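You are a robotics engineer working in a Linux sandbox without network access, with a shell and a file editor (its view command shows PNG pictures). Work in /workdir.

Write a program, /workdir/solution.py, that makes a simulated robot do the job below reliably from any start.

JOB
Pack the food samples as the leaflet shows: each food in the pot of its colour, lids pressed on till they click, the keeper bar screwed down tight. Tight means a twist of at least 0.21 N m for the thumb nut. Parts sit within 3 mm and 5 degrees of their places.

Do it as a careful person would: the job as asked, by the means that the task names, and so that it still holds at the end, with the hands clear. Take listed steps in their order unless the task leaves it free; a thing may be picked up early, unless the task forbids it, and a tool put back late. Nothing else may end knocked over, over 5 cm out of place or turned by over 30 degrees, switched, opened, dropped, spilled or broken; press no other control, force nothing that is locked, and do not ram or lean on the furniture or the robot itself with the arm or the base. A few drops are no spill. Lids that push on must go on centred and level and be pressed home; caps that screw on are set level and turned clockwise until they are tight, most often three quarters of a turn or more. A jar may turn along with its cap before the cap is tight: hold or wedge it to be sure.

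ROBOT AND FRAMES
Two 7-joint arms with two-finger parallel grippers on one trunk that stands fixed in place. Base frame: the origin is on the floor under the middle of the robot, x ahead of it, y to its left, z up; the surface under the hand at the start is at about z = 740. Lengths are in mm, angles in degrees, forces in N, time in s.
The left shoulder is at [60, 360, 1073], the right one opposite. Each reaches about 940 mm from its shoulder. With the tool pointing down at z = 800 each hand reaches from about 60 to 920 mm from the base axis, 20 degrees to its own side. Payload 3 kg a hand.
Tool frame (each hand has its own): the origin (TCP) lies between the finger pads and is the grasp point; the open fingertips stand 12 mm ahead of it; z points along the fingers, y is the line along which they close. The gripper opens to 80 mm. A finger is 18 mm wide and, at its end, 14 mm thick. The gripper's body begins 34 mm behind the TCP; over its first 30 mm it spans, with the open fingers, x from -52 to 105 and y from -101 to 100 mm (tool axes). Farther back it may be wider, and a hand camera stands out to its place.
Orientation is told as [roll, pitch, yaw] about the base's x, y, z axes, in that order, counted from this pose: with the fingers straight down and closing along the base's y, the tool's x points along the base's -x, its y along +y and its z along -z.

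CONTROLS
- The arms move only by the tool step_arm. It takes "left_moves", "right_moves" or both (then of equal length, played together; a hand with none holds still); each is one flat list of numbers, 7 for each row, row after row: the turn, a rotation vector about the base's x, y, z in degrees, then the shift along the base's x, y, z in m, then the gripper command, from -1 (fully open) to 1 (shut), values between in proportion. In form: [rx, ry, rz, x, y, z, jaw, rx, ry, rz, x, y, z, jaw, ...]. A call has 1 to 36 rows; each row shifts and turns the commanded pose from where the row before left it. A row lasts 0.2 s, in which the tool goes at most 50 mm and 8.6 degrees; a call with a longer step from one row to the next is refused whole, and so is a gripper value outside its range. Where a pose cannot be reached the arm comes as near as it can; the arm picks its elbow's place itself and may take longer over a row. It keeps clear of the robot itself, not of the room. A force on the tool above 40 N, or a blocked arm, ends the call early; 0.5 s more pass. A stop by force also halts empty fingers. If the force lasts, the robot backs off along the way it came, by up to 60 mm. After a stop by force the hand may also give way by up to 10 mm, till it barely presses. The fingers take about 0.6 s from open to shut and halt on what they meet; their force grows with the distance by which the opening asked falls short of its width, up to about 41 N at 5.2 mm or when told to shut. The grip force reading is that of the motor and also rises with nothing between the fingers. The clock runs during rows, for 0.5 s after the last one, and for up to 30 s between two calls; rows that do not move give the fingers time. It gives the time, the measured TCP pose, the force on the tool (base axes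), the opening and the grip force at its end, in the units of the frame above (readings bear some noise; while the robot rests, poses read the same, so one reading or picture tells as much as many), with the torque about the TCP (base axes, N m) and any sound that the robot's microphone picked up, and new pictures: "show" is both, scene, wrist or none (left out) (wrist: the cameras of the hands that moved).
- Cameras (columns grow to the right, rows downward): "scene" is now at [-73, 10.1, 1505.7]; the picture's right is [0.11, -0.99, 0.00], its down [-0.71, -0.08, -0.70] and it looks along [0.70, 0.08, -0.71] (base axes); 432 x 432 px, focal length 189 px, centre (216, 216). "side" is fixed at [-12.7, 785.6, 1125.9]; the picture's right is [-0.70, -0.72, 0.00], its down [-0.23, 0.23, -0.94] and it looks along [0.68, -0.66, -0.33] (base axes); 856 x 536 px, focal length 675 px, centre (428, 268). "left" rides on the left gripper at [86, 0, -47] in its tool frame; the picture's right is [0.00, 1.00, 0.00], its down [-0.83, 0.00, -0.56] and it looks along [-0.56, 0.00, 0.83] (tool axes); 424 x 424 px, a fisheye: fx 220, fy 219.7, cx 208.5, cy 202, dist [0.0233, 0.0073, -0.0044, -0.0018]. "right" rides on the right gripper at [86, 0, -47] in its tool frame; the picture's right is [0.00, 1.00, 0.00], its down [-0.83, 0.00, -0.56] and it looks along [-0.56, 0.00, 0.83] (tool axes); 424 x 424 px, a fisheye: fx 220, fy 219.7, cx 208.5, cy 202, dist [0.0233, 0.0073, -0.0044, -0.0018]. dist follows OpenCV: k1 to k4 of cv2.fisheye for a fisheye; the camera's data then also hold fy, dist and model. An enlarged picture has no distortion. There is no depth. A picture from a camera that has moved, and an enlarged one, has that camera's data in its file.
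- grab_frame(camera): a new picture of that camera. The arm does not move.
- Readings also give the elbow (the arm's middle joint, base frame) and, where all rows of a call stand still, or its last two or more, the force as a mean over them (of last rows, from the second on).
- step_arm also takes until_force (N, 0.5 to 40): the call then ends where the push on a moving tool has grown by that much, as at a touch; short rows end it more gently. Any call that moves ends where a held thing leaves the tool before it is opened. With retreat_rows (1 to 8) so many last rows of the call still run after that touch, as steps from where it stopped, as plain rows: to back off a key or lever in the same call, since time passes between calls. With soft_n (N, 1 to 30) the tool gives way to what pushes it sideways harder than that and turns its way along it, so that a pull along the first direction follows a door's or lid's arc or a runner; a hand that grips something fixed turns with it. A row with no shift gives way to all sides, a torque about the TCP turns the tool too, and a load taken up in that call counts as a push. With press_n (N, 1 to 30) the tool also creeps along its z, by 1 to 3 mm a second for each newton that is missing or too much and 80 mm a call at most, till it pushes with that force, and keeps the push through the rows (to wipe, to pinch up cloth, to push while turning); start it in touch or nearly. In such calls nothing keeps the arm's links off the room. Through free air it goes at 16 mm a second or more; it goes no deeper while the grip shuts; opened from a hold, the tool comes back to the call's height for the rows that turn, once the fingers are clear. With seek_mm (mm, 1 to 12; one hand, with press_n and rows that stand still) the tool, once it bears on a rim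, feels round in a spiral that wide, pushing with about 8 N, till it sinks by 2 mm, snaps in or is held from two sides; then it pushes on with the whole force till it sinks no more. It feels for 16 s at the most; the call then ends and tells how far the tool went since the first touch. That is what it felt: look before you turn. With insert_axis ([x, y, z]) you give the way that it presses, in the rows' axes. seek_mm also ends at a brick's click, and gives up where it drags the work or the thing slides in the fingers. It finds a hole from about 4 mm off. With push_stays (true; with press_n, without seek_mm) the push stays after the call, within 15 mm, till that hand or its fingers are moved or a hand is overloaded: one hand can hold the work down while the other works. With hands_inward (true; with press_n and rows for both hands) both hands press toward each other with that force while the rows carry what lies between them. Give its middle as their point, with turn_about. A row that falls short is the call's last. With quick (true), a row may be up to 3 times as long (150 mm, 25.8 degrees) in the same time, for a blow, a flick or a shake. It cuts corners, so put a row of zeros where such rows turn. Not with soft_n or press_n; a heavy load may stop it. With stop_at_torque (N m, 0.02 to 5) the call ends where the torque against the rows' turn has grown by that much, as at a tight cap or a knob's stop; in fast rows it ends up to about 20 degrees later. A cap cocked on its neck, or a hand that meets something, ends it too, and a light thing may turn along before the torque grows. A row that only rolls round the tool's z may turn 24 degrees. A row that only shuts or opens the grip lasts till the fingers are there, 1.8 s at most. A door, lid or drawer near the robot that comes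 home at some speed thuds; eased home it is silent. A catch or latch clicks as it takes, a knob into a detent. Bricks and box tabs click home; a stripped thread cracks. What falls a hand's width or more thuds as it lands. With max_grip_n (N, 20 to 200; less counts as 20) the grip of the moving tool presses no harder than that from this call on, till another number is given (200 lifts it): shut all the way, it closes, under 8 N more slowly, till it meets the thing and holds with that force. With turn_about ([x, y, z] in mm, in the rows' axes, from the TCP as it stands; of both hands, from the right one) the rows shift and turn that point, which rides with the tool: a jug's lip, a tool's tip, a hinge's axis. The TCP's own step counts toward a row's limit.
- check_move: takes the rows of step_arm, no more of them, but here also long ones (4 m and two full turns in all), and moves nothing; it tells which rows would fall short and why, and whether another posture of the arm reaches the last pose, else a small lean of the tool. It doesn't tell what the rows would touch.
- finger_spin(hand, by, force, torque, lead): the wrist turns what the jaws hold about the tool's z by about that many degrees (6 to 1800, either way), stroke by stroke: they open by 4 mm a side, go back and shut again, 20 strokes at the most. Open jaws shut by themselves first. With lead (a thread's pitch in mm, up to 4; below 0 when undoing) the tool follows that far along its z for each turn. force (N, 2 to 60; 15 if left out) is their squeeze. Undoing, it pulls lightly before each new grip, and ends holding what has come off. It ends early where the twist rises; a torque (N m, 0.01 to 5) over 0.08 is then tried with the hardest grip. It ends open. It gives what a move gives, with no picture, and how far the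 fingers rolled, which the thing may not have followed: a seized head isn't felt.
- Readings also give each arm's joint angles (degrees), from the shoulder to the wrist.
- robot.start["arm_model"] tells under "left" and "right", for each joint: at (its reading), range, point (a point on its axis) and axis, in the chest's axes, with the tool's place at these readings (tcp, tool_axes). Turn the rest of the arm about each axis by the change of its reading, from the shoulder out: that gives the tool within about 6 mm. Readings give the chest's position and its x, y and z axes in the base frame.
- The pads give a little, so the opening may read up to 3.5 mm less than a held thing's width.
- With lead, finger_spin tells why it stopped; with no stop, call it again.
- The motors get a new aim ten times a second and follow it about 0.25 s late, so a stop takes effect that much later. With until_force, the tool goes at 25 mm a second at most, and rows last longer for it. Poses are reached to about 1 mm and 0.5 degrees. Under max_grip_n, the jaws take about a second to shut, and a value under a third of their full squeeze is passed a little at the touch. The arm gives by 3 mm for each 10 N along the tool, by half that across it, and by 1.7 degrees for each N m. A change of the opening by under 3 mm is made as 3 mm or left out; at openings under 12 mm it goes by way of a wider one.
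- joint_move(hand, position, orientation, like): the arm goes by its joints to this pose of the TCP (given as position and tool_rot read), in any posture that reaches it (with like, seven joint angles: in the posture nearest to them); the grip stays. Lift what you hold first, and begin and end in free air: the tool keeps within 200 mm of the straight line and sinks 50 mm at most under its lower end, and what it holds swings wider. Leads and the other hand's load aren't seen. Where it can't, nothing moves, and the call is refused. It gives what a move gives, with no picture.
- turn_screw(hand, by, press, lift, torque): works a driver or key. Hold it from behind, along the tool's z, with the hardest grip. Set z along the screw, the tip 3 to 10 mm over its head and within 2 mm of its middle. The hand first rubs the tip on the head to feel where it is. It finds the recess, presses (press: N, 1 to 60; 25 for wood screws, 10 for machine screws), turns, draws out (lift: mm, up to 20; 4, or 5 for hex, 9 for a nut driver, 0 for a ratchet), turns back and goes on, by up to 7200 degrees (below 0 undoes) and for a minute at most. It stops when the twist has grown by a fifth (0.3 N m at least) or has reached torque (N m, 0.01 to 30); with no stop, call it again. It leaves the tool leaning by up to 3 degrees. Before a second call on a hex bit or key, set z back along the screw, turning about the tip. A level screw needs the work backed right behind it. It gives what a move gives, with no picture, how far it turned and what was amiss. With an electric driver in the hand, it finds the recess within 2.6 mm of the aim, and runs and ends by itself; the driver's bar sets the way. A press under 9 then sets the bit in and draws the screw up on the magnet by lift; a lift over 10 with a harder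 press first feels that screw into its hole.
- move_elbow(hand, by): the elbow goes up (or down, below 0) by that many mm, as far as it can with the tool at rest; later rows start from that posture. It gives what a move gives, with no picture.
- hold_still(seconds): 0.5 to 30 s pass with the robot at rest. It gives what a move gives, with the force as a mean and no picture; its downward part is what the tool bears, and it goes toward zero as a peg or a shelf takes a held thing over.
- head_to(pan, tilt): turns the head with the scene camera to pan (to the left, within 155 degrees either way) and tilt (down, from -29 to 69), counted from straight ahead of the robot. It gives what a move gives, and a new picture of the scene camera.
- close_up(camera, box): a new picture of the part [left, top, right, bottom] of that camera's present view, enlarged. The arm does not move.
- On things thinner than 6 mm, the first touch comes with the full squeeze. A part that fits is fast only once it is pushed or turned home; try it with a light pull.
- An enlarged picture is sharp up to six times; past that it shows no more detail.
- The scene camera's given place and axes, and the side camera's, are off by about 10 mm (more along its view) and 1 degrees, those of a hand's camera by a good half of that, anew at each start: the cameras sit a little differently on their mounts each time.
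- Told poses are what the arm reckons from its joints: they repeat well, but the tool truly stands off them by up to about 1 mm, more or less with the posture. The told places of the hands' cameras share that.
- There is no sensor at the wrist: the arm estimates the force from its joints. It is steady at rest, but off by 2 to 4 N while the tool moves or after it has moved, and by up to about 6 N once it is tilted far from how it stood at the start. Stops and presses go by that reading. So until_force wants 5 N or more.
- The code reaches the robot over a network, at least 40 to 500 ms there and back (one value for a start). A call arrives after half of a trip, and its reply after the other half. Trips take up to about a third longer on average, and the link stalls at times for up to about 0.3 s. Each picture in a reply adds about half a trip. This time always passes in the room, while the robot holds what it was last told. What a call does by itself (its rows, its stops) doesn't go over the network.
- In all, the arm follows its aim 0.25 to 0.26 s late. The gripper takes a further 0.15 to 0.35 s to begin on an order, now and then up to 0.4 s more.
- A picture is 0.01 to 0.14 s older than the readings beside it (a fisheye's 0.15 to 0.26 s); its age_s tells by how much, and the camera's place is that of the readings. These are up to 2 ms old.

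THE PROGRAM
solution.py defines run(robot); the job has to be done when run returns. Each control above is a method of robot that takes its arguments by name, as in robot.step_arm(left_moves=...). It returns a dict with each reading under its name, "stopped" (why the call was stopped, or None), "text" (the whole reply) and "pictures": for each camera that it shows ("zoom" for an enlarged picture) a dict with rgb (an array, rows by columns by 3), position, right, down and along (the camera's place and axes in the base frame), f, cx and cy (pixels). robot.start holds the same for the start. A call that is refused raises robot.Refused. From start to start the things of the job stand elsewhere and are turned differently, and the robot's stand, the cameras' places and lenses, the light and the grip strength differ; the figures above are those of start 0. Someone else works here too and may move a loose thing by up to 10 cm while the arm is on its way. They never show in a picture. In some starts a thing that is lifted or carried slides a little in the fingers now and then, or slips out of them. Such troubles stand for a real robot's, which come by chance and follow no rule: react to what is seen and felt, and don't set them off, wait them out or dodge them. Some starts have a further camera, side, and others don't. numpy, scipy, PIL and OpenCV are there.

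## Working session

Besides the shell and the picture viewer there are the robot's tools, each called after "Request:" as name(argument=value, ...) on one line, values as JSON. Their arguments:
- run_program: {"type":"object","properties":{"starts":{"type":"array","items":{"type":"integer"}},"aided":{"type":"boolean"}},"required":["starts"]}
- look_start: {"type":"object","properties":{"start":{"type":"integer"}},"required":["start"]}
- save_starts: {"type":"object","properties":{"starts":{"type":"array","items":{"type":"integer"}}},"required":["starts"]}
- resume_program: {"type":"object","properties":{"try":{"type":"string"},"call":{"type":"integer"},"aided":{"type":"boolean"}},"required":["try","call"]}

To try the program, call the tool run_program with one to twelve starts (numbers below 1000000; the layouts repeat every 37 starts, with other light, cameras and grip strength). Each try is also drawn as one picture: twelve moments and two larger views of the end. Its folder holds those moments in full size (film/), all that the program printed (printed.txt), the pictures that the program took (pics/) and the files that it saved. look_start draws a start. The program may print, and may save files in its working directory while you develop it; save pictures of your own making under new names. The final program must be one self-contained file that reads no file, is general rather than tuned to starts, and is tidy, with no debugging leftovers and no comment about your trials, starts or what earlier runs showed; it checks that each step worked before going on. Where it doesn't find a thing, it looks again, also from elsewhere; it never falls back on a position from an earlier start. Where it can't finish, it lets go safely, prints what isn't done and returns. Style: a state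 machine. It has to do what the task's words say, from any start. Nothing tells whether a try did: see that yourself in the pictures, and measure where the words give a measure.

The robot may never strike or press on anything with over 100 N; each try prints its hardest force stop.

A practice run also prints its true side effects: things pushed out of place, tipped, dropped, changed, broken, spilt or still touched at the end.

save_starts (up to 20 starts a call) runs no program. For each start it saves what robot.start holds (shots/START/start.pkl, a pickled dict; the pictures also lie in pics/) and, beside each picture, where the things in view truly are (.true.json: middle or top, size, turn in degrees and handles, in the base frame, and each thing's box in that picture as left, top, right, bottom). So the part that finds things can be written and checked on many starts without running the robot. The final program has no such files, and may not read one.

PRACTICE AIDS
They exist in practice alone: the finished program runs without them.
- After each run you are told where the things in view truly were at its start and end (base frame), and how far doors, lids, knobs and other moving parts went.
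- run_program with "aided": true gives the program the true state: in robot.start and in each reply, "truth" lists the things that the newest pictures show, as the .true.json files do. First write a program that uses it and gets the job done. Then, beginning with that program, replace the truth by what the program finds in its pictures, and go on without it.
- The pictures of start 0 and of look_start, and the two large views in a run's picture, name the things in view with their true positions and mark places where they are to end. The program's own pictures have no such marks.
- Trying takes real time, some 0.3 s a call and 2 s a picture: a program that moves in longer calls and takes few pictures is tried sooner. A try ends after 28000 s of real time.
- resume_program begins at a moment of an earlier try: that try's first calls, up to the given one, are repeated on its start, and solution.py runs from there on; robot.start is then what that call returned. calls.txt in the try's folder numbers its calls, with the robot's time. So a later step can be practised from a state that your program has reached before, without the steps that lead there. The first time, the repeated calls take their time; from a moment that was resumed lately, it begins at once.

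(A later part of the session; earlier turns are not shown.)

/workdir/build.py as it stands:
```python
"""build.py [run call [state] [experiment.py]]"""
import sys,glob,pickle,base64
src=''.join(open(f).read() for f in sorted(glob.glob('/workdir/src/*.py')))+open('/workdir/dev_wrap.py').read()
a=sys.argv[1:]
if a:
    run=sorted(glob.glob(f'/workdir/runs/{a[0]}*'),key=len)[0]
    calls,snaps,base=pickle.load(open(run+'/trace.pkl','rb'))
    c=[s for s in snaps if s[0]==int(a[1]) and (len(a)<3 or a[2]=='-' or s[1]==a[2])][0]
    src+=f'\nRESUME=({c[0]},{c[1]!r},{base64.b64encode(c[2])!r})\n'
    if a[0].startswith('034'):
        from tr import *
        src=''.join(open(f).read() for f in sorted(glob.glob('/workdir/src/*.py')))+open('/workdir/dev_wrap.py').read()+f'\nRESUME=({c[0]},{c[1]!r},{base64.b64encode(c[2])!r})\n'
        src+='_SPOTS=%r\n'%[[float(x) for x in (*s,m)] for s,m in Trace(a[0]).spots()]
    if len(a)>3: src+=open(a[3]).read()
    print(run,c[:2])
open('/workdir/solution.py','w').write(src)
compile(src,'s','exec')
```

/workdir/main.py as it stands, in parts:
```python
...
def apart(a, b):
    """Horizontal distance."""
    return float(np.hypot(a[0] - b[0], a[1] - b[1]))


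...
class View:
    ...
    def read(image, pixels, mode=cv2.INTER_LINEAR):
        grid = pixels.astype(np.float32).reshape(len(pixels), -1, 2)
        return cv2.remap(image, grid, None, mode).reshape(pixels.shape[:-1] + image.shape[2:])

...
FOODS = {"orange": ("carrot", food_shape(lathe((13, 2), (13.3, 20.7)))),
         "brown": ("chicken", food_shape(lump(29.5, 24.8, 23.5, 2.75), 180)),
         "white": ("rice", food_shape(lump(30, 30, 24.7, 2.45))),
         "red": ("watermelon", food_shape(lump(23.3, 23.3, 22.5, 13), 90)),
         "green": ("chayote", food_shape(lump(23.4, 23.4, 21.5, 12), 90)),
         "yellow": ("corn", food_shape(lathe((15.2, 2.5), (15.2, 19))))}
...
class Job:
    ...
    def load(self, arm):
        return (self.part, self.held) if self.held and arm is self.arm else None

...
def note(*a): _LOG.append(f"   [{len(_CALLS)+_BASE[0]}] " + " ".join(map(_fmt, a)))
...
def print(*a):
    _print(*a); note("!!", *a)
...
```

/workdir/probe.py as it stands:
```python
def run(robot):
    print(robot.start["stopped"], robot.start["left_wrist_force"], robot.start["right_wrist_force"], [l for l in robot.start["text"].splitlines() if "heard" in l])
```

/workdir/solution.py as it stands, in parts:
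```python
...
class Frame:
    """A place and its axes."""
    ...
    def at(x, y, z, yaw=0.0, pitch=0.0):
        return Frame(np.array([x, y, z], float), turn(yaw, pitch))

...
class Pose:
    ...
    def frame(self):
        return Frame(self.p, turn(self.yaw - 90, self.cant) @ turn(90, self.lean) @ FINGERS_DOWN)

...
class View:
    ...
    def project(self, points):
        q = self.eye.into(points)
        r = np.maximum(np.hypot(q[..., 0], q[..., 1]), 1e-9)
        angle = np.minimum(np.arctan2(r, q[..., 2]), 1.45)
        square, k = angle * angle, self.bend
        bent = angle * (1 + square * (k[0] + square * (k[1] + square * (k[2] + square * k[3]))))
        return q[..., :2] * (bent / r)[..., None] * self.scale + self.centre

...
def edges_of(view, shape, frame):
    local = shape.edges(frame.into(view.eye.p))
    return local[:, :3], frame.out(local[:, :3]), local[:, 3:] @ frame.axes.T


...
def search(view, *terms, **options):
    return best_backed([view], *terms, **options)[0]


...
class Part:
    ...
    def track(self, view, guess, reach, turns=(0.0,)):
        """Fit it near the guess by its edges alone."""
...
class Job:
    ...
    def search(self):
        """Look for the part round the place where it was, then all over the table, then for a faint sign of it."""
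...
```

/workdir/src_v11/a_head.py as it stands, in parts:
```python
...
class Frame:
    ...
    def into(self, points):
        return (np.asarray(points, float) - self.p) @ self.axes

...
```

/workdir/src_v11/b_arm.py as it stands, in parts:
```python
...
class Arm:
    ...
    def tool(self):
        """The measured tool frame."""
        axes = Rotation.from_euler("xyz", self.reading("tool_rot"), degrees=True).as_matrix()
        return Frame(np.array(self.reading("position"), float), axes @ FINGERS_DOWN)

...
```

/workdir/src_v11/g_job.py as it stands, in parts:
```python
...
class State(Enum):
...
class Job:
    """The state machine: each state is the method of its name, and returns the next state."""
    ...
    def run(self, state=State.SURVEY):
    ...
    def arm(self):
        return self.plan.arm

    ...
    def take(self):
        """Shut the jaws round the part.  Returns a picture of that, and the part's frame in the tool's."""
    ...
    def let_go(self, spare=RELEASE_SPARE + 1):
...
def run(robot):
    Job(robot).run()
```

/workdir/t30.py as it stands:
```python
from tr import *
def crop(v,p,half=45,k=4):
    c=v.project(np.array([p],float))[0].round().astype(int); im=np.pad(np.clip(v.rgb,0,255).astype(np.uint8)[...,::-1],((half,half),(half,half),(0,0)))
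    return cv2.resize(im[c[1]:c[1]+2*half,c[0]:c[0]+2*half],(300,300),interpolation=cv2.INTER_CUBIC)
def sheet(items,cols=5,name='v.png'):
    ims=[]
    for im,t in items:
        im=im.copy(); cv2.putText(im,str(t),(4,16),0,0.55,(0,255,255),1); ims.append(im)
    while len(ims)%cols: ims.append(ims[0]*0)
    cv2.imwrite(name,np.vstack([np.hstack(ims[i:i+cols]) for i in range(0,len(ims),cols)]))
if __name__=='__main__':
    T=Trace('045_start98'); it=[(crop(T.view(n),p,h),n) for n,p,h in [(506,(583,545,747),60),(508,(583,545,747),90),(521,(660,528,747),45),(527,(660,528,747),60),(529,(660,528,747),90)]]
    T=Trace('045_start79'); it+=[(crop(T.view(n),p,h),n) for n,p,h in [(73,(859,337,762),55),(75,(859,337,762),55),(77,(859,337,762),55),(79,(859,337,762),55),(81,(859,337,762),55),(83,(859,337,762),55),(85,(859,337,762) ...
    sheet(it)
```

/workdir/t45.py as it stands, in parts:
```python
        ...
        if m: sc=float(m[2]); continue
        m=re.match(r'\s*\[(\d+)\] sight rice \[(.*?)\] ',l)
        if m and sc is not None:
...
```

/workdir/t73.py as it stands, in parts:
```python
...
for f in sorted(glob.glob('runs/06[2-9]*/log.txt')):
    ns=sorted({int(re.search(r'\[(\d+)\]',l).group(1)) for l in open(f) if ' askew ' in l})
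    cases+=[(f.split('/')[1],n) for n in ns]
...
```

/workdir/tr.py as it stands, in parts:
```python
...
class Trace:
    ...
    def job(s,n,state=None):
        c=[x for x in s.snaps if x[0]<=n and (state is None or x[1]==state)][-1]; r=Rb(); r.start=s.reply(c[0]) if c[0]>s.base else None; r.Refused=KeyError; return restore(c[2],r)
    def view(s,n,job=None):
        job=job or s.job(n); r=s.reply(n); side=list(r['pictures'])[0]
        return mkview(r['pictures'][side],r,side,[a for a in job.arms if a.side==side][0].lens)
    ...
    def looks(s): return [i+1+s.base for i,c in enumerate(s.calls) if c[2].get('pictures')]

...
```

```bash
cd /workdir && sed -n 631,637p runs/034_start48/calls.txt | tr '\n' ';'; python3 - <<'E'
import glob,os,json
print()
for s,a,b in ((198,36,326),):
    L=[l.split() for l in open(f'runs/071_start{s}/calls.txt')]
    t=[float(l[1]) for l in L]
    out=''
    for i in range(a,b):
        d=t[i]-t[i-1]
        if 3.8<d<4.6 and t[i-1]-t[i-2]<1.4 and t[i+1]-t[i]<1.4 and t[i+2]-t[i+1]<1.7: out+=f'\n[{i+1}] '
        out+=f"{d:.1f}{'' if L[i][3]=='step_arm' else L[i][3][0]} "
    print(out)
E
```

```text
631 1200.7 s step_arm;632 1201.5 s step_arm;633 1202.3 s step_arm;634 1203.3 s step_arm;635 1204.6 s step_arm;636 1205.4 s step_arm;637 1206.2 s step_arm;
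1.1 4.8 1.1 1.2 1.7 1.5 1.0 1.7 1.6 3.2 1.1 3.7 1.1 0.8 1.0 1.6 1.3 1.5 1.7 1.3 1.5 1.1 5.4 1.0 
[61] 4.5 1.1 1.2 1.6 1.6 1.0 1.7 1.5 3.2 1.1 3.7 0.8 0.9 0.9 1.8 1.3 1.7 1.7 1.4 1.5 1.1 4.8 1.0 
[84] 4.5 1.0 1.2 1.7 1.5 1.1 1.6 1.5 3.0 1.2 3.6 1.1 1.7 1.3 1.5 1.7 1.5 1.5 1.0 4.5 1.0 
[105] 4.5 1.1 1.3 1.7 1.7 1.1 1.6 1.4 3.1 1.1 3.7 0.9 0.9 0.9 1.6 1.3 1.7 1.7 1.3 1.5 1.0 6.9 1.1 
[128] 4.4 1.1 1.0 1.7 1.4 1.1 1.5 1.4 5.0 1.0 3.7 1.1 0.9 0.9 1.7 1.3 1.9 1.6 1.2 1.6 1.1 6.7 1.1 5.0 1.1 1.1 1.7 1.7 1.1 1.7 1.4 1.9 1.1 3.7 0.9 0.8 1.0 1.6 1.3 1.8 1.3 1.3 1.5 1.1 5.7 4.7 1.0 5.0 1.0 1.3 1.6 1.9 1.1 1.6 1.5 2.3 1.1 3.2 1.6 1.3 1.5 1.0 4.6 1.0 4.8 1.1 1.2 1.7 1.7 1.1 1.4 1.5 2.7 1.1 3.2 0.9 0.9 1.3 1.2 1.5 1.1 6.8 1.2m 5.6 1.1 
[213] 4.4 1.1 1.2 1.8 2.4 1.1 1.4 1.4 3.7 1.1 3.1 0.8 0.9 1.4 1.3 1.5 1.1 5.9 1.1 
[232] 4.3 1.1 1.2 1.7 1.9 1.1 1.4 1.5 1.5m 2.5 1.1 3.0 0.9 0.9 1.3 1.3 1.4 1.1 4.3 1.0 
[252] 4.3 1.1 1.2 1.7 1.7 1.0 1.4 1.6 2.6 1.1 3.3 1.2 1.3 1.5 1.1 5.1 1.1 
[269] 4.3 1.1 1.2 1.7 1.7 1.0 1.6 1.5 3.0 1.0 3.1 0.9 0.8 1.3 1.5 1.5 1.1 4.3 1.2 
[288] 4.3 1.1 1.0 1.7 1.1 1.1 1.4 1.5 2.3 1.0 2.7 1.1 0.9 0.9 1.7 0.8 1.7 1.1 1.1 1.1 1.1 1.0 1.1 2.2 1.3 1.5 1.1 5.0 1.1 
[317] 4.4 1.0 1.3 1.7 1.7 1.1 1.7 1.6 2.1 1.1 
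```

```bash
cd /workdir && cp probe.py solution.py
```

```text
(no output)
```

Request:
resume_program(try="runs/071_start198", call=465)

```text
start 198: the program ran to its end; ended at 849 s after 0 calls; force stops 1, the hardest at 40 N; side effects: none; picture: runs/077_start198/film.png
truly, at the start (base frame, mm): sample carrier middle [566.0, 67.0, 782.0], turned -90.0 degrees; white sample pot middle [658.0, 527.0, 762.0], turned -127.0 degrees; rice ball middle [368.0, -297.0, 756.0], turned -75.0 degrees; brown sample pot middle [566.0, 540.0, 762.0], turned -88.0 degrees; chicken bite middle [436.0, -223.0, 755.0], turned -61.0 degrees; orange sample pot middle [727.0, 410.0, 762.0], turned -126.0 degrees; carrot round middle [365.0, -153.0, 755.0], turned -89.0 degrees; yellow sample pot middle [633.0, 298.0, 762.0], turned -176.0 degrees; small corn round middle [366.0, -225.0, 754.0], turned -82.0 degrees; green sample pot middle [455.0, 552.0, 762.0], turned 103.0 degrees; chayote cube middle [434.0, -151.0, 755.0], turned -68.0 degrees; red sample pot middle [639.0, 409.0, 762.0], turned 172.0 degrees; watermelon cube middle [438.0, -295.0, 755.0], turned -54.0 degrees; keeper bar middle [622.0, -234.0, 757.0], turned -87.0 degrees; pot lid middle [396.0, 118.0, 747.0], turned -41.0 degrees; pot lid middle [383.0, 362.0, 747.0], turned -98.0 degrees
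truly, at the end (base frame, mm): sample carrier middle [566.0, 67.0, 782.0], turned -90.0 degrees; white sample pot middle [611.0, 150.0, 769.0], turned -110.0 degrees; rice ball middle [606.0, 154.0, 763.0], turned -94.0 degrees; brown sample pot middle [613.0, 67.0, 769.0], turned -91.0 degrees; chicken bite middle [612.0, 65.0, 762.0], turned -86.0 degrees; orange sample pot middle [613.0, -14.0, 769.0], turned -124.0 degrees; carrot round middle [614.0, -14.0, 762.0], turned -87.0 degrees; yellow sample pot middle [521.0, 148.0, 769.0], turned -173.0 degrees; small corn round middle [520.0, 147.0, 761.0], turned -79.0 degrees; green sample pot middle [519.0, 67.0, 769.0], turned -55.0 degrees; chayote cube middle [519.0, 61.0, 762.0], turned -6.0 degrees; red sample pot middle [520.0, -15.0, 769.0], turned 170.0 degrees; watermelon cube middle [522.0, -13.0, 762.0], turned -92.0 degrees; keeper bar middle [622.0, -234.0, 757.0], turned -87.0 degrees; pot lid middle [613.0, -14.0, 790.0], turned -35.0 degrees; pot lid middle [519.0, 67.0, 790.0], turned -95.0 degrees
None [0.6, -0.9, 0.2] [0.6, 0.0, -0.7] []
```

```bash
cd /workdir && cp final_v2.py solution.py
```

```text
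(no output)
```

```bash
cd /workdir && cp probe.py solution.py
```

```text
(no output)
```

Request:
resume_program(try="runs/071_start198", call=340)

```text
start 198: the program ran to its end; ended at 641 s after 0 calls; force stops 1, the hardest at 40 N; side effects: keep lid3 is still touched; picture: runs/078_start198/film.png
truly, at the start (base frame, mm): sample carrier middle [566.0, 67.0, 782.0], turned -90.0 degrees; white sample pot middle [658.0, 527.0, 762.0], turned -127.0 degrees; rice ball middle [368.0, -297.0, 756.0], turned -75.0 degrees; brown sample pot middle [566.0, 540.0, 762.0], turned -88.0 degrees; chicken bite middle [436.0, -223.0, 755.0], turned -61.0 degrees; orange sample pot middle [727.0, 410.0, 762.0], turned -126.0 degrees; carrot round middle [365.0, -153.0, 755.0], turned -89.0 degrees; yellow sample pot middle [633.0, 298.0, 762.0], turned -176.0 degrees; small corn round middle [366.0, -225.0, 754.0], turned -82.0 degrees; green sample pot middle [455.0, 552.0, 762.0], turned 103.0 degrees; chayote cube middle [434.0, -151.0, 755.0], turned -68.0 degrees; red sample pot middle [639.0, 409.0, 762.0], turned 172.0 degrees; watermelon cube middle [438.0, -295.0, 755.0], turned -54.0 degrees; keeper bar middle [622.0, -234.0, 757.0], turned -87.0 degrees; pot lid middle [396.0, 118.0, 747.0], turned -41.0 degrees; pot lid middle [383.0, 362.0, 747.0], turned -98.0 degrees
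truly, at the end (base frame, mm): sample carrier middle [566.0, 67.0, 782.0], turned -90.0 degrees; white sample pot middle [612.0, 149.0, 769.0], turned -111.0 degrees; rice ball middle [607.0, 152.0, 763.0], turned -94.0 degrees; brown sample pot middle [613.0, 67.0, 769.0], turned -92.0 degrees; chicken bite middle [613.0, 66.0, 762.0], turned -87.0 degrees; orange sample pot middle [613.0, -14.0, 769.0], turned -124.0 degrees; carrot round middle [614.0, -14.0, 762.0], turned -87.0 degrees; yellow sample pot middle [520.0, 149.0, 769.0], turned -175.0 degrees; small corn round middle [519.0, 148.0, 761.0], turned -80.0 degrees; green sample pot middle [521.0, 65.0, 769.0], turned -56.0 degrees; chayote cube middle [519.0, 63.0, 762.0], turned 1.0 degrees; red sample pot middle [521.0, -16.0, 769.0], turned 172.0 degrees; watermelon cube middle [522.0, -14.0, 762.0], turned -89.0 degrees; keeper bar middle [622.0, -234.0, 757.0], turned -87.0 degrees; pot lid middle [613.0, -14.0, 790.0], turned -35.0 degrees; pot lid middle [383.0, 362.0, 747.0], turned -98.0 degrees
None [-4.0, 0.6, 24.2] [2.8, -0.5, -1.2] ['heard: snap']
```

```bash
cd /workdir && cp final_v2.py solution.py
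```

```text
(no output)
```

```bash
cd /workdir && cp probe.py solution.py
```

```text
(no output)
```

Request:
resume_program(try="runs/071_start198", call=171)

```text
start 198: the program ran to its end; ended at 337 s after 0 calls; force stops 0; side effects: none; picture: runs/079_start198/film.png
truly, at the start (base frame, mm): sample carrier middle [566.0, 67.0, 782.0], turned -90.0 degrees; white sample pot middle [658.0, 527.0, 762.0], turned -127.0 degrees; rice ball middle [368.0, -297.0, 756.0], turned -75.0 degrees; brown sample pot middle [566.0, 540.0, 762.0], turned -88.0 degrees; chicken bite middle [436.0, -223.0, 755.0], turned -61.0 degrees; orange sample pot middle [727.0, 410.0, 762.0], turned -126.0 degrees; carrot round middle [365.0, -153.0, 755.0], turned -89.0 degrees; yellow sample pot middle [633.0, 298.0, 762.0], turned -176.0 degrees; small corn round middle [366.0, -225.0, 754.0], turned -82.0 degrees; green sample pot middle [455.0, 552.0, 762.0], turned 103.0 degrees; chayote cube middle [434.0, -151.0, 755.0], turned -68.0 degrees; red sample pot middle [639.0, 409.0, 762.0], turned 172.0 degrees; watermelon cube middle [438.0, -295.0, 755.0], turned -54.0 degrees; keeper bar middle [622.0, -234.0, 757.0], turned -87.0 degrees; pot lid middle [396.0, 118.0, 747.0], turned -41.0 degrees; pot lid middle [383.0, 362.0, 747.0], turned -98.0 degrees
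truly, at the end (base frame, mm): sample carrier middle [566.0, 67.0, 782.0], turned -90.0 degrees; white sample pot middle [611.0, 149.0, 769.0], turned -111.0 degrees; rice ball middle [368.0, -297.0, 756.0], turned -75.0 degrees; brown sample pot middle [612.0, 67.0, 769.0], turned -92.0 degrees; chicken bite middle [436.0, -223.0, 755.0], turned -61.0 degrees; orange sample pot middle [612.0, -15.0, 769.0], turned -124.0 degrees; carrot round middle [365.0, -153.0, 755.0], turned -89.0 degrees; yellow sample pot middle [520.0, 148.0, 769.0], turned -175.0 degrees; small corn round middle [366.0, -225.0, 754.0], turned -82.0 degrees; green sample pot middle [521.0, 66.0, 769.0], turned -56.0 degrees; chayote cube middle [434.0, -151.0, 755.0], turned -68.0 degrees; red sample pot middle [520.0, -15.0, 769.0], turned 172.0 degrees; watermelon cube middle [438.0, -295.0, 755.0], turned -54.0 degrees; keeper bar middle [622.0, -234.0, 757.0], turned -87.0 degrees; pot lid middle [396.0, 118.0, 747.0], turned -41.0 degrees; pot lid middle [383.0, 362.0, 747.0], turned -98.0 degrees
None [-0.9, -2.3, -1.8] [1.6, -0.2, -3.3] []
```

```bash
cd /workdir && cp final_v2.py solution.py
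```

```text
(no output)
```

```bash
cd /workdir && cp probe.py solution.py
```

```text
(no output)
```

Request:
resume_program(try="runs/071_start198", call=304)

```text
start 198: the program ran to its end; ended at 588 s after 0 calls; force stops 0; side effects: keep lid0 is still touched; picture: runs/080_start198/film.png
truly, at the start (base frame, mm): sample carrier middle [566.0, 67.0, 782.0], turned -90.0 degrees; white sample pot middle [658.0, 527.0, 762.0], turned -127.0 degrees; rice ball middle [368.0, -297.0, 756.0], turned -75.0 degrees; brown sample pot middle [566.0, 540.0, 762.0], turned -88.0 degrees; chicken bite middle [436.0, -223.0, 755.0], turned -61.0 degrees; orange sample pot middle [727.0, 410.0, 762.0], turned -126.0 degrees; carrot round middle [365.0, -153.0, 755.0], turned -89.0 degrees; yellow sample pot middle [633.0, 298.0, 762.0], turned -176.0 degrees; small corn round middle [366.0, -225.0, 754.0], turned -82.0 degrees; green sample pot middle [455.0, 552.0, 762.0], turned 103.0 degrees; chayote cube middle [434.0, -151.0, 755.0], turned -68.0 degrees; red sample pot middle [639.0, 409.0, 762.0], turned 172.0 degrees; watermelon cube middle [438.0, -295.0, 755.0], turned -54.0 degrees; keeper bar middle [622.0, -234.0, 757.0], turned -87.0 degrees; pot lid middle [396.0, 118.0, 747.0], turned -41.0 degrees; pot lid middle [383.0, 362.0, 747.0], turned -98.0 degrees
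truly, at the end (base frame, mm): sample carrier middle [566.0, 67.0, 782.0], turned -90.0 degrees; white sample pot middle [612.0, 149.0, 769.0], turned -111.0 degrees; rice ball middle [607.0, 152.0, 763.0], turned -94.0 degrees; brown sample pot middle [612.0, 67.0, 769.0], turned -92.0 degrees; chicken bite middle [611.0, 66.0, 762.0], turned -87.0 degrees; orange sample pot middle [611.0, -13.0, 769.0], turned -123.0 degrees; carrot round middle [612.0, -13.0, 762.0], turned -86.0 degrees; yellow sample pot middle [520.0, 148.0, 769.0], turned -175.0 degrees; small corn round middle [524.0, 144.0, 761.0], turned -72.0 degrees; green sample pot middle [521.0, 66.0, 769.0], turned -56.0 degrees; chayote cube middle [519.0, 61.0, 762.0], turned 2.0 degrees; red sample pot middle [520.0, -16.0, 769.0], turned 172.0 degrees; watermelon cube middle [521.0, -13.0, 762.0], turned -89.0 degrees; keeper bar middle [622.0, -234.0, 757.0], turned -87.0 degrees; pot lid middle [612.0, -14.0, 791.0], turned -35.0 degrees; pot lid middle [383.0, 362.0, 747.0], turned -98.0 degrees
None [-1.0, -0.4, 5.2] [2.4, 0.0, -1.0] []
```

```bash
cd /workdir && cp final_v2.py solution.py
```

```text
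(no output)
```

```bash
cd /workdir && cp probe.py solution.py
```

```text
(no output)
```

Request:
resume_program(try="runs/071_start198", call=310)

```text
start 198: the program ran to its end; ended at 595 s after 0 calls; force stops 0; side effects: keep lid0 is still touched; picture: runs/081_start198/film.png
truly, at the start (base frame, mm): sample carrier middle [566.0, 67.0, 782.0], turned -90.0 degrees; white sample pot middle [658.0, 527.0, 762.0], turned -127.0 degrees; rice ball middle [368.0, -297.0, 756.0], turned -75.0 degrees; brown sample pot middle [566.0, 540.0, 762.0], turned -88.0 degrees; chicken bite middle [436.0, -223.0, 755.0], turned -61.0 degrees; orange sample pot middle [727.0, 410.0, 762.0], turned -126.0 degrees; carrot round middle [365.0, -153.0, 755.0], turned -89.0 degrees; yellow sample pot middle [633.0, 298.0, 762.0], turned -176.0 degrees; small corn round middle [366.0, -225.0, 754.0], turned -82.0 degrees; green sample pot middle [455.0, 552.0, 762.0], turned 103.0 degrees; chayote cube middle [434.0, -151.0, 755.0], turned -68.0 degrees; red sample pot middle [639.0, 409.0, 762.0], turned 172.0 degrees; watermelon cube middle [438.0, -295.0, 755.0], turned -54.0 degrees; keeper bar middle [622.0, -234.0, 757.0], turned -87.0 degrees; pot lid middle [396.0, 118.0, 747.0], turned -41.0 degrees; pot lid middle [383.0, 362.0, 747.0], turned -98.0 degrees
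truly, at the end (base frame, mm): sample carrier middle [566.0, 67.0, 782.0], turned -90.0 degrees; white sample pot middle [612.0, 149.0, 769.0], turned -111.0 degrees; brown sample pot middle [612.0, 67.0, 769.0], turned -92.0 degrees; chicken bite middle [611.0, 66.0, 762.0], turned -87.0 degrees; orange sample pot middle [613.0, -14.0, 769.0], turned -123.0 degrees; yellow sample pot middle [520.0, 148.0, 769.0], turned -175.0 degrees; green sample pot middle [521.0, 66.0, 769.0], turned -56.0 degrees; chayote cube middle [519.0, 61.0, 762.0], turned 2.0 degrees; red sample pot middle [520.0, -16.0, 769.0], turned 172.0 degrees; watermelon cube middle [521.0, -13.0, 762.0], turned -89.0 degrees; keeper bar middle [622.0, -234.0, 757.0], turned -87.0 degrees; pot lid middle [613.0, -14.0, 789.0], turned -36.0 degrees; pot lid middle [383.0, 362.0, 747.0], turned -98.0 degrees; pot lid middle [346.0, 452.0, 747.0], turned -139.0 degrees; pot lid middle [411.0, 208.0, 747.0], turned 176.0 degrees; pot lid middle [536.0, 385.0, 747.0], turned 150.0 degrees
None [0.9, -0.5, 10.0] [2.3, 0.1, -1.0] []
```

```bash
cd /workdir && cp final_v2.py solution.py
```

```text
(no output)
```

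```bash
cd /workdir && cp probe.py solution.py
```

```text
(no output)
```

Request:
resume_program(try="runs/071_start198", call=339)

```text
start 198: the program ran to its end; ended at 641 s after 0 calls; force stops 0; side effects: keep lid3 is still touched; picture: runs/082_start198/film.png
truly, at the start (base frame, mm): sample carrier middle [566.0, 67.0, 782.0], turned -90.0 degrees; white sample pot middle [658.0, 527.0, 762.0], turned -127.0 degrees; rice ball middle [368.0, -297.0, 756.0], turned -75.0 degrees; brown sample pot middle [566.0, 540.0, 762.0], turned -88.0 degrees; chicken bite middle [436.0, -223.0, 755.0], turned -61.0 degrees; orange sample pot middle [727.0, 410.0, 762.0], turned -126.0 degrees; carrot round middle [365.0, -153.0, 755.0], turned -89.0 degrees; yellow sample pot middle [633.0, 298.0, 762.0], turned -176.0 degrees; small corn round middle [366.0, -225.0, 754.0], turned -82.0 degrees; green sample pot middle [455.0, 552.0, 762.0], turned 103.0 degrees; chayote cube middle [434.0, -151.0, 755.0], turned -68.0 degrees; red sample pot middle [639.0, 409.0, 762.0], turned 172.0 degrees; watermelon cube middle [438.0, -295.0, 755.0], turned -54.0 degrees; keeper bar middle [622.0, -234.0, 757.0], turned -87.0 degrees; pot lid middle [396.0, 118.0, 747.0], turned -41.0 degrees; pot lid middle [383.0, 362.0, 747.0], turned -98.0 degrees
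truly, at the end (base frame, mm): sample carrier middle [566.0, 67.0, 782.0], turned -90.0 degrees; white sample pot middle [612.0, 149.0, 769.0], turned -111.0 degrees; brown sample pot middle [612.0, 67.0, 769.0], turned -93.0 degrees; chicken bite middle [612.0, 66.0, 762.0], turned -87.0 degrees; orange sample pot middle [613.0, -15.0, 769.0], turned -122.0 degrees; yellow sample pot middle [520.0, 148.0, 769.0], turned -175.0 degrees; green sample pot middle [521.0, 66.0, 769.0], turned -56.0 degrees; chayote cube middle [519.0, 61.0, 762.0], turned 2.0 degrees; red sample pot middle [520.0, -16.0, 769.0], turned 172.0 degrees; watermelon cube middle [521.0, -13.0, 762.0], turned -89.0 degrees; keeper bar middle [622.0, -234.0, 757.0], turned -87.0 degrees; pot lid middle [613.0, -15.0, 790.0], turned -35.0 degrees; pot lid middle [383.0, 362.0, 747.0], turned -98.0 degrees; pot lid middle [346.0, 452.0, 747.0], turned -139.0 degrees; pot lid middle [612.0, 67.0, 789.0], turned -167.0 degrees; pot lid middle [536.0, 385.0, 747.0], turned 150.0 degrees
None [-3.0, 0.7, 20.2] [1.5, -0.3, -0.9] ['heard: snap']
```

```bash
cd /workdir && cp final_v2.py solution.py
```

```text
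(no output)
```

```bash
cd /workdir && grep "CHOOSE ('food', 'orange')" runs/072_start*/log.txt && cat > x16.py <<'E'
def experiment(j,s):
    Job.inspect=lambda self: State.DONE
    j.todo=j.todo[:6]; let_go=Job.let_go; take=Job.take
    def truth(self,tag):
        r=self.robot.step_arm(**{self.arm.side+'_moves':[0,0,0,0,0,0,1-self.arm.opening/40]},show='both'); T=r['truth']; T=T['things'] if isinstance(T,dict) else T
        f=[t for t in T if self.part.name in t['name']]; p=[t for t in T if t['name'].startswith(self.todo[0][1]+' sample')]
        note('TRUTH',tag,self.part.name,[(t['centre'],t['yaw'],t['tilt']) for t in f],'pot',[t['centre'] for t in p],'tool',self.arm.pose,'in tool',[self.arm.tool.into(t['centre']) for t in f],'held',self.held and self.held.p,self.arm.gap,self.arm.squeeze)
    def lg(self,*a):
        truth(self,'before'); let_go(self,*a); truth(self,'after')
    def tk(self):
        truth(self,'open'); return take(self)
    Job.let_go=lg; Job.take=tk; j.run(s)
E
n=$(grep "CHOOSE ('food', 'orange')" runs/072_start204/log.txt | head -1 | sed 's/\[\([0-9]*\)\].*/\1/'); python3 build.py 072_start204 $n CHOOSE x16.py
```

```text
runs/072_start198/log.txt:[173] CHOOSE ('food', 'orange') t=339
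runs/072_start199/log.txt:[193] CHOOSE ('food', 'orange') t=389
runs/072_start204/log.txt:[174] CHOOSE ('food', 'orange') t=326
/workdir/runs/072_start204 (174, 'CHOOSE')
```

Request:
resume_program(try="runs/072_start204", call=174, aided=true)

```text
start 204: the program ran to its end; ended at 565 s after 136 calls; force stops 0; side effects: none; picture: runs/083_start204/film.png
truly, at the start (base frame, mm): sample carrier middle [662.0, 136.0, 782.0], turned -89.0 degrees; white sample pot middle [680.0, 642.0, 762.0], turned 141.0 degrees; rice ball middle [499.0, -233.0, 756.0], turned -80.0 degrees; brown sample pot middle [808.0, 400.0, 762.0], turned 57.0 degrees; chicken bite middle [574.0, -165.0, 755.0], turned -66.0 degrees; orange sample pot middle [621.0, 532.0, 762.0], turned -41.0 degrees; carrot round middle [509.0, -89.0, 755.0], turned -94.0 degrees; yellow sample pot middle [727.0, 464.0, 762.0], turned -19.0 degrees; small corn round middle [504.0, -161.0, 754.0], turned -87.0 degrees; green sample pot middle [527.0, 632.0, 762.0], turned -63.0 degrees; chayote cube middle [579.0, -93.0, 755.0], turned -73.0 degrees; red sample pot middle [636.0, 434.0, 762.0], turned -78.0 degrees; watermelon cube middle [569.0, -237.0, 755.0], turned -59.0 degrees; keeper bar middle [721.0, -142.0, 757.0], turned -86.0 degrees; pot lid middle [484.0, 325.0, 747.0], turned 13.0 degrees; pot lid middle [702.0, 321.0, 747.0], turned 110.0 degrees
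truly, at the end (base frame, mm): sample carrier middle [662.0, 136.0, 782.0], turned -89.0 degrees; white sample pot middle [706.0, 219.0, 769.0], turned 142.0 degrees; rice ball middle [702.0, 218.0, 763.0], turned -90.0 degrees; brown sample pot middle [707.0, 137.0, 769.0], turned 53.0 degrees; chicken bite middle [708.0, 137.0, 762.0], turned -89.0 degrees; orange sample pot middle [709.0, 55.0, 769.0], turned -45.0 degrees; carrot round middle [709.0, 54.0, 762.0], turned -77.0 degrees; yellow sample pot middle [613.0, 217.0, 769.0], turned -32.0 degrees; small corn round middle [614.0, 218.0, 761.0], turned -90.0 degrees; green sample pot middle [616.0, 135.0, 769.0], turned -82.0 degrees; chayote cube middle [614.0, 134.0, 762.0], turned -89.0 degrees; red sample pot middle [617.0, 54.0, 769.0], turned -92.0 degrees; watermelon cube middle [616.0, 54.0, 762.0], turned -89.0 degrees; keeper bar middle [721.0, -142.0, 757.0], turned -86.0 degrees; pot lid middle [484.0, 325.0, 747.0], turned 13.0 degrees; pot lid middle [702.0, 321.0, 747.0], turned 110.0 degrees
```

```bash
cd /workdir && cp final_v2.py solution.py; grep "TRUTH\| plan " $(ls -d runs/083*)/log.txt | cut -c1-260
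```

```text
   [174] plan carrot 0 left 0.36 <[509. -90. 766.] y-45 l0> <[710.  54. 806.] y-29 l0> None
   [181] TRUTH open carrot [([509.0, -89.0, 755.0], -94.0, 0)] pot [[709.0, 55.0, 769.0]] tool <[508. -90. 766.] y-45 l-0> in tool [array([ 0.21,  1.04, 11.1 ])] held None 43.50 0.20
   [191] TRUTH before carrot [([708.0, 54.0, 795.0], -77.0, 0)] pot [[709.0, 55.0, 769.0]] tool <[708.  54. 806.] y-29 l-0> in tool [array([ 0.35, -0.54, 10.7 ])] held [-0.4  0.  22.2] 25.80 15.90
   [195] TRUTH after carrot [([709.0, 54.0, 762.0], -77.0, 0)] pot [[709.0, 55.0, 769.0]] tool <[708.  55. 906.] y-29 l-0> in tool [array([ -0.59,  -0.45, 144.  ])] held None 34.90 0.10
   [196] plan chicken 0 left 4.49 <[ 573. -165.  766.] y25 l0> <[708. 137. 806.] y1 l0> None
   [203] TRUTH open chicken [([574.0, -165.0, 755.0], -66.0, 0)] pot [[707.0, 137.0, 769.0]] tool <[ 574. -166.  767.] y25 l0> in tool [array([-0.65,  0.65, 11.7 ])] held None 46.80 0.10
   [213] TRUTH before chicken [([706.0, 137.0, 796.0], -89.0, 0)] pot [[707.0, 137.0, 769.0]] tool <[706. 137. 807.] y1 l0> in tool [array([ 0.38,  0.09, 11.2 ])] held [-0.66 -0.38 22.8 ] 27.70 18.70
   [217] TRUTH after chicken [([708.0, 137.0, 762.0], -89.0, 0)] pot [[707.0, 137.0, 769.0]] tool <[707. 136. 907.] y1 l0> in tool [array([ -1.37,   1.59, 145.39])] held None 36.80 0.00
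   [218] plan rice 0 left 18.22 <[ 592. -248.  767.] y-30 l-6> <[705. 219. 807.] y-19 l-6> None
   [220] plan rice 0 left 0.96 <[ 499. -233.  766.] y0 l0> <[706. 219. 806.] y-9 l0> None
   [227] TRUTH open rice [([499.0, -233.0, 756.0], -80.0, 0)] pot [[705.0, 219.0, 769.0]] tool <[ 503. -233.  766.] y0 l-0> in tool [array([ 3.92, -0.02,  9.89])] held None 45.80 0.10
   [237] TRUTH before rice [([700.0, 220.0, 797.0], -89.0, 1)] pot [[705.0, 219.0, 769.0]] tool <[704. 219. 806.] y-9 l-0> in tool [array([4.2 , 0.58, 9.37])] held [-1.61 -0.59 22.1 ] 27.70 9.00
   [241] TRUTH after rice [([702.0, 218.0, 763.0], -90.0, 0)] pot [[706.0, 219.0, 769.0]] tool <[703. 220. 907.] y-9 l-1> in tool [array([  2.34,  -1.69, 144.19])] held None 36.80 0.00
   [242] plan watermelon 0 right 1.12 <[ 569. -238.  766.] y31 l0> <[618.  53. 806.] y1 l0> None
   [250] TRUTH open watermelon [([569.0, -237.0, 755.0], -59.0, 0)] pot [[617.0, 54.0, 769.0]] tool <[ 570. -237.  766.] y35 l-0> in tool [array([ 0.56,  0.62, 10.7 ])] held None 39.90 0.10
   [260] TRUTH before watermelon [([616.0, 53.0, 796.0], -89.0, 0)] pot [[617.0, 54.0, 769.0]] tool <[618.  53. 806.] y1 l-0> in tool [array([ 2.04, -0.24, 10.39])] held [-0.43 -0.59 21.8 ] 22.10 8.90
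   [264] TRUTH after watermelon [([616.0, 54.0, 762.0], -89.0, 0)] pot [[617.0, 54.0, 769.0]] tool <[617.  53. 907.] y1 l-0> in tool [array([  1.59,   1.68, 144.59])] held None 31.10 0.10
   [265] plan chayote 0 right 1.77 <[579. -93. 766.] y17 l0> <[616. 135. 806.] y1 l0> None
   [272] TRUTH open chayote [([579.0, -93.0, 755.0], -73.0, 0)] pot [[616.0, 135.0, 769.0]] tool <[579. -94. 766.] y18 l0> in tool [array([-0.47,  0.79, 10.7 ])] held None 40.10 0.00
   [282] TRUTH before chayote [([614.0, 134.0, 795.0], -89.0, 0)] pot [[616.0, 135.0, 769.0]] tool <[614. 134. 806.] y1 l-0> in tool [array([-0.45,  0.07, 10.8 ])] held [-2.45  0.27 21.9 ] 22.50 11.60
   [286] TRUTH after chayote [([614.0, 134.0, 762.0], -89.0, 0)] pot [[616.0, 135.0, 769.0]] tool <[614. 133. 906.] y1 l-0> in tool [array([  0.24,   0.59, 143.7 ])] held None 31.50 0.10
   [287] plan corn 0 left 0.57 <[ 504. -161.  766.] y-15 l0> <[615. 217. 806.] y-19 l0> None
   [295] TRUTH open corn [([504.0, -161.0, 754.0], -87.0, 0)] pot [[613.0, 217.0, 769.0]] tool <[ 505. -162.  766.] y-15 l0> in tool [array([ 1.22,  0.33, 11.9 ])] held None 47.90 0.00
   [305] TRUTH before corn [([614.0, 217.0, 795.0], -90.0, 0)] pot [[613.0, 217.0, 769.0]] tool <[615. 217. 806.] y-19 l-0> in tool [array([ 1.16, -0.38, 11.2 ])] held [ 0.44 -0.08 21.9 ] 29.00 16.00
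   [309] TRUTH after corn [([614.0, 218.0, 761.0], -90.0, 0)] pot [[613.0, 217.0, 769.0]] tool <[614. 217. 906.] y-19 l-0> in tool [array([  0.99,   1.23, 145.2 ])] held None 38.00 0.00
```

```bash
cd /workdir && python3 build.py && grep -n "rice" runs/072_start*/log.txt | cut -c1-170; cat > t76.py <<'E'
from t30 import *
from builtins import print
import re
it=[]
for run,true in (('072_start204',(499,-233)),('072_start198',(368,-297)),('072_start199',(458,-274))):
    T=Trace(run); n=[int(re.search(r'\[(\d+)\]',l).group(1)) for l in open(T.d+'/log.txt') if 'sight rice' in l][-1]
    L=T.looks(); k=L.index(n); j=T.job(n,'GRASP'); p=j.part
    for m,h in zip(L[k-1:k+2],(35,55,70)):
        v=T.view(m,j); f=p.track(v,p.frame,4); P=(*true,756.); c=v.project(np.array([P]))[0].round(); im=crop(v,P,h)
        for fr,col in ((f.frame,(0,0,255)),(Frame.at(*true,744),(0,255,0))):
            for q in v.project(edges_of(v,p.shape,fr)[1][::2]): cv2.circle(im,tuple(((q-c+h+.5)*150/h).astype(int)),1,col,-1)
        it.append((im,f'{m} {(f.frame.p[:2]-true).round(1)} {f.support:.2f}'))
    it.append((crop(v,P,h),''))
sheet(it,4)
E
python3 t76.py; cp final_v2.py solution.py
```

```text
runs/072_start198/log.txt:173:   [212] plan rice 0 left 0.86 <[ 369. -296.  766.] y0 l0> <[613. 150. 806.] y-20 l0> None
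runs/072_start198/log.txt:176:   [216] sight rice [ 369.31 -296.89  744.  ] [ 0.47 -1.09  0.  ] -0.00 True
runs/072_start198/log.txt:179:   [218] sight rice [ 369.34 -296.87  744.  ] [0.04 0.03 0.  ] -0.00 True
runs/072_start199/log.txt:192:   [230] plan rice 0 left 3.19 <[ 462. -285.  766.] y-60 l0> <[675. 197. 806.] y-55 l0> None
runs/072_start199/log.txt:194:   [233] sight rice [ 459.46 -274.29  744.  ] [3.18 2.13 0.  ] -0.00 True
runs/072_start199/log.txt:197:   [235] sight rice [ 459.68 -277.76  744.  ] [ 0.22 -3.47  0.  ] -0.00 True
runs/072_start204/log.txt:174:   [210] plan rice 0 left 0.67 <[ 499. -233.  766.] y0 l0> <[706. 219. 806.] y-9 l0> None
runs/072_start204/log.txt:176:   [212] sight rice [ 500.34 -233.35  744.  ] [ 0.85 -0.11  0.  ] -0.00 True
runs/072_start204/log.txt:179:   [214] sight rice [ 502.61 -232.94  744.  ] [2.27 0.41 0.  ] -0.00 True
```

View /workdir/v.png

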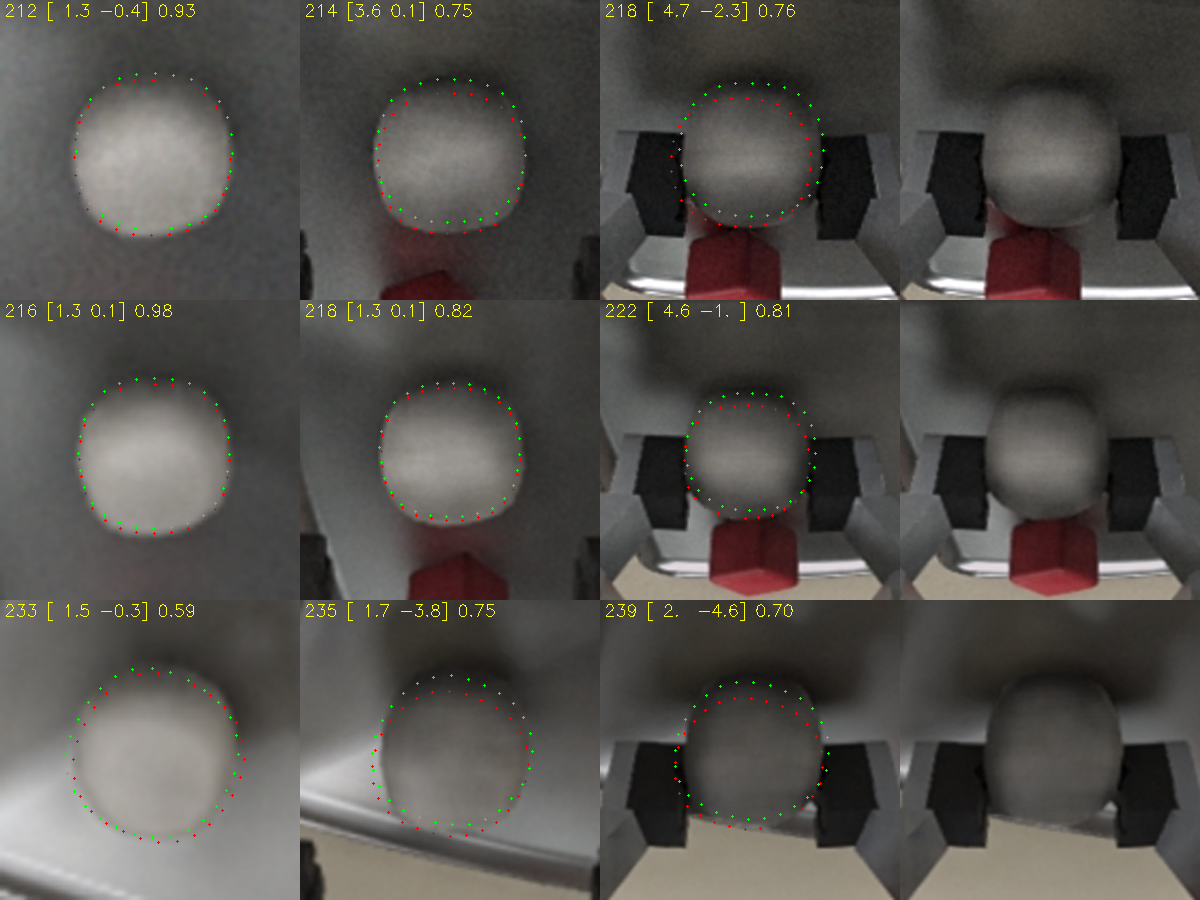

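```bash
cd /workdir && python3 build.py && cat truth.py | head -30; ls shots | wc -l; cat > t77.py <<'E'
from t30 import *
from builtins import print
import re,json
from multiprocessing import Pool
def truth(s): return json.load(open(f'/workdir/shots/{s%37}/pics/000_scene.true.json'))['things']
def one(d):
    run=os.path.basename(d); s=int(run.split('start')[1]); out=[]
    try: T=Trace(run)
    except Exception: return out
    L=T.looks(); log=open(d+'/log.txt').read().splitlines()
    for c,(name,_) in FOODS.items():
        ns=[int(re.search(r'\[(\d+)\]',l).group(1)) for l in log if f'sight {name}' in l]
        if len(ns)<2: continue
        n=ns[-1]; k=L.index(n)
        try: j=T.job(n,'GRASP')
        except Exception as e: continue
        p=j.part; t=[t for t in truth(s) if name in t['name']]
        if not t or p.name!=name or apart(t[0]['centre'],p.frame.p)>6 or p.pitch: continue
        out.append((run,c,p.frame.p,p.frame.yaw,t[0]['centre'],t[0]['yaw'],L[k-1:k+2],n))
    return out
with Pool(4) as P: R=sum(P.map(one,sorted(glob.glob('runs/045_*')+glob.glob('runs/059_*')+glob.glob('runs/072_*')+glob.glob('runs/05[0-8]_*'))),[])
pickle.dump(R,open('foods.pkl','wb')); print(len(R),len({r[0] for r in R}))
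E
python3 t77.py; cp final_v2.py solution.py; cat off.py main.py | head -30
```

```text
import json,glob,numpy as np
def truth(s):
    T={}
    for f in glob.glob(f'/workdir/shots/{s}/pics/*.true.json'):
        for t in json.load(open(f))['things']: T[(t['name'],tuple(t['centre']))]=t
    return list(T.values())
37
215 36
import pickle,glob,sys,time,importlib,os
import numpy as np, cv2
from truth import truth
from mont import mont
np.set_printoptions(suppress=True,linewidth=200,precision=2)
src=''.join(open(f).read() for f in sorted(glob.glob('/workdir/src/*.py')))
open('/workdir/main.py','w').write(src+open('/workdir/dev_wrap.py').read())
from main import *
STARTS=[1,5,8,12,20,24,25,34]
def mkview(pic,r,side,lens):
    ax=Rotation.from_euler('xyz',r[side+'_tool_rot'],degrees=True).as_matrix()@FINGERS_DOWN
    return View(pic,lens,Frame(np.array(r[side+'_position'],float),ax),r[side+'_finger_gap'])
def data(s,cal=False):
    D=pickle.load(open(glob.glob(f'runs/01[12]_start{s}/data.pkl')[0],'rb')); L={'left':Lens(),'right':Lens()}
    if cal: L=pickle.load(open(f'cal{s}.pkl','rb'))
    return [(t,h,mkview(p,r,h,L[h])) for t,h,p,r in D],L,{t['name']:t for t in truth(s)}
def show(v,shape,frame,size=200,text=''):
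    _,P,_=edges_of(v,shape,frame); uv=v.project(P); m=uv.mean(0); h=max(np.ptp(uv,axis=0).max()*.7,16); s=size/(2*h)
    im=cv2.warpAffine(np.clip(v.rgb,0,255).astype(np.uint8)[...,::-1],np.array([[s,0,size/2-s*m[0]],[0,s,size/2-s*m[1]]]),(size,size),flags=cv2.INTER_CUBIC)
    for p,ok in zip((uv-m)*s+size/2,v.sees(uv)): cv2.circle(im,tuple(int(round(x*8)) for x in p),7,(255,0,255) if ok else (255,255,0),-1,shift=3)
    cv2.putText(im,text,(2,12),0,.42,(255,255,255),1); return im
"""Pack the food samples as the leaflet shows.

Order of work: six pots into the carrier, each food into the pot of its colour, six lids,
the keeper bar, the thumb nut.  Lengths are in mm, angles in degrees, forces in N.
"""
from collections import namedtuple
from contextlib import suppress
from dataclasses import dataclass, field, replace
from enum import Enum, auto
```

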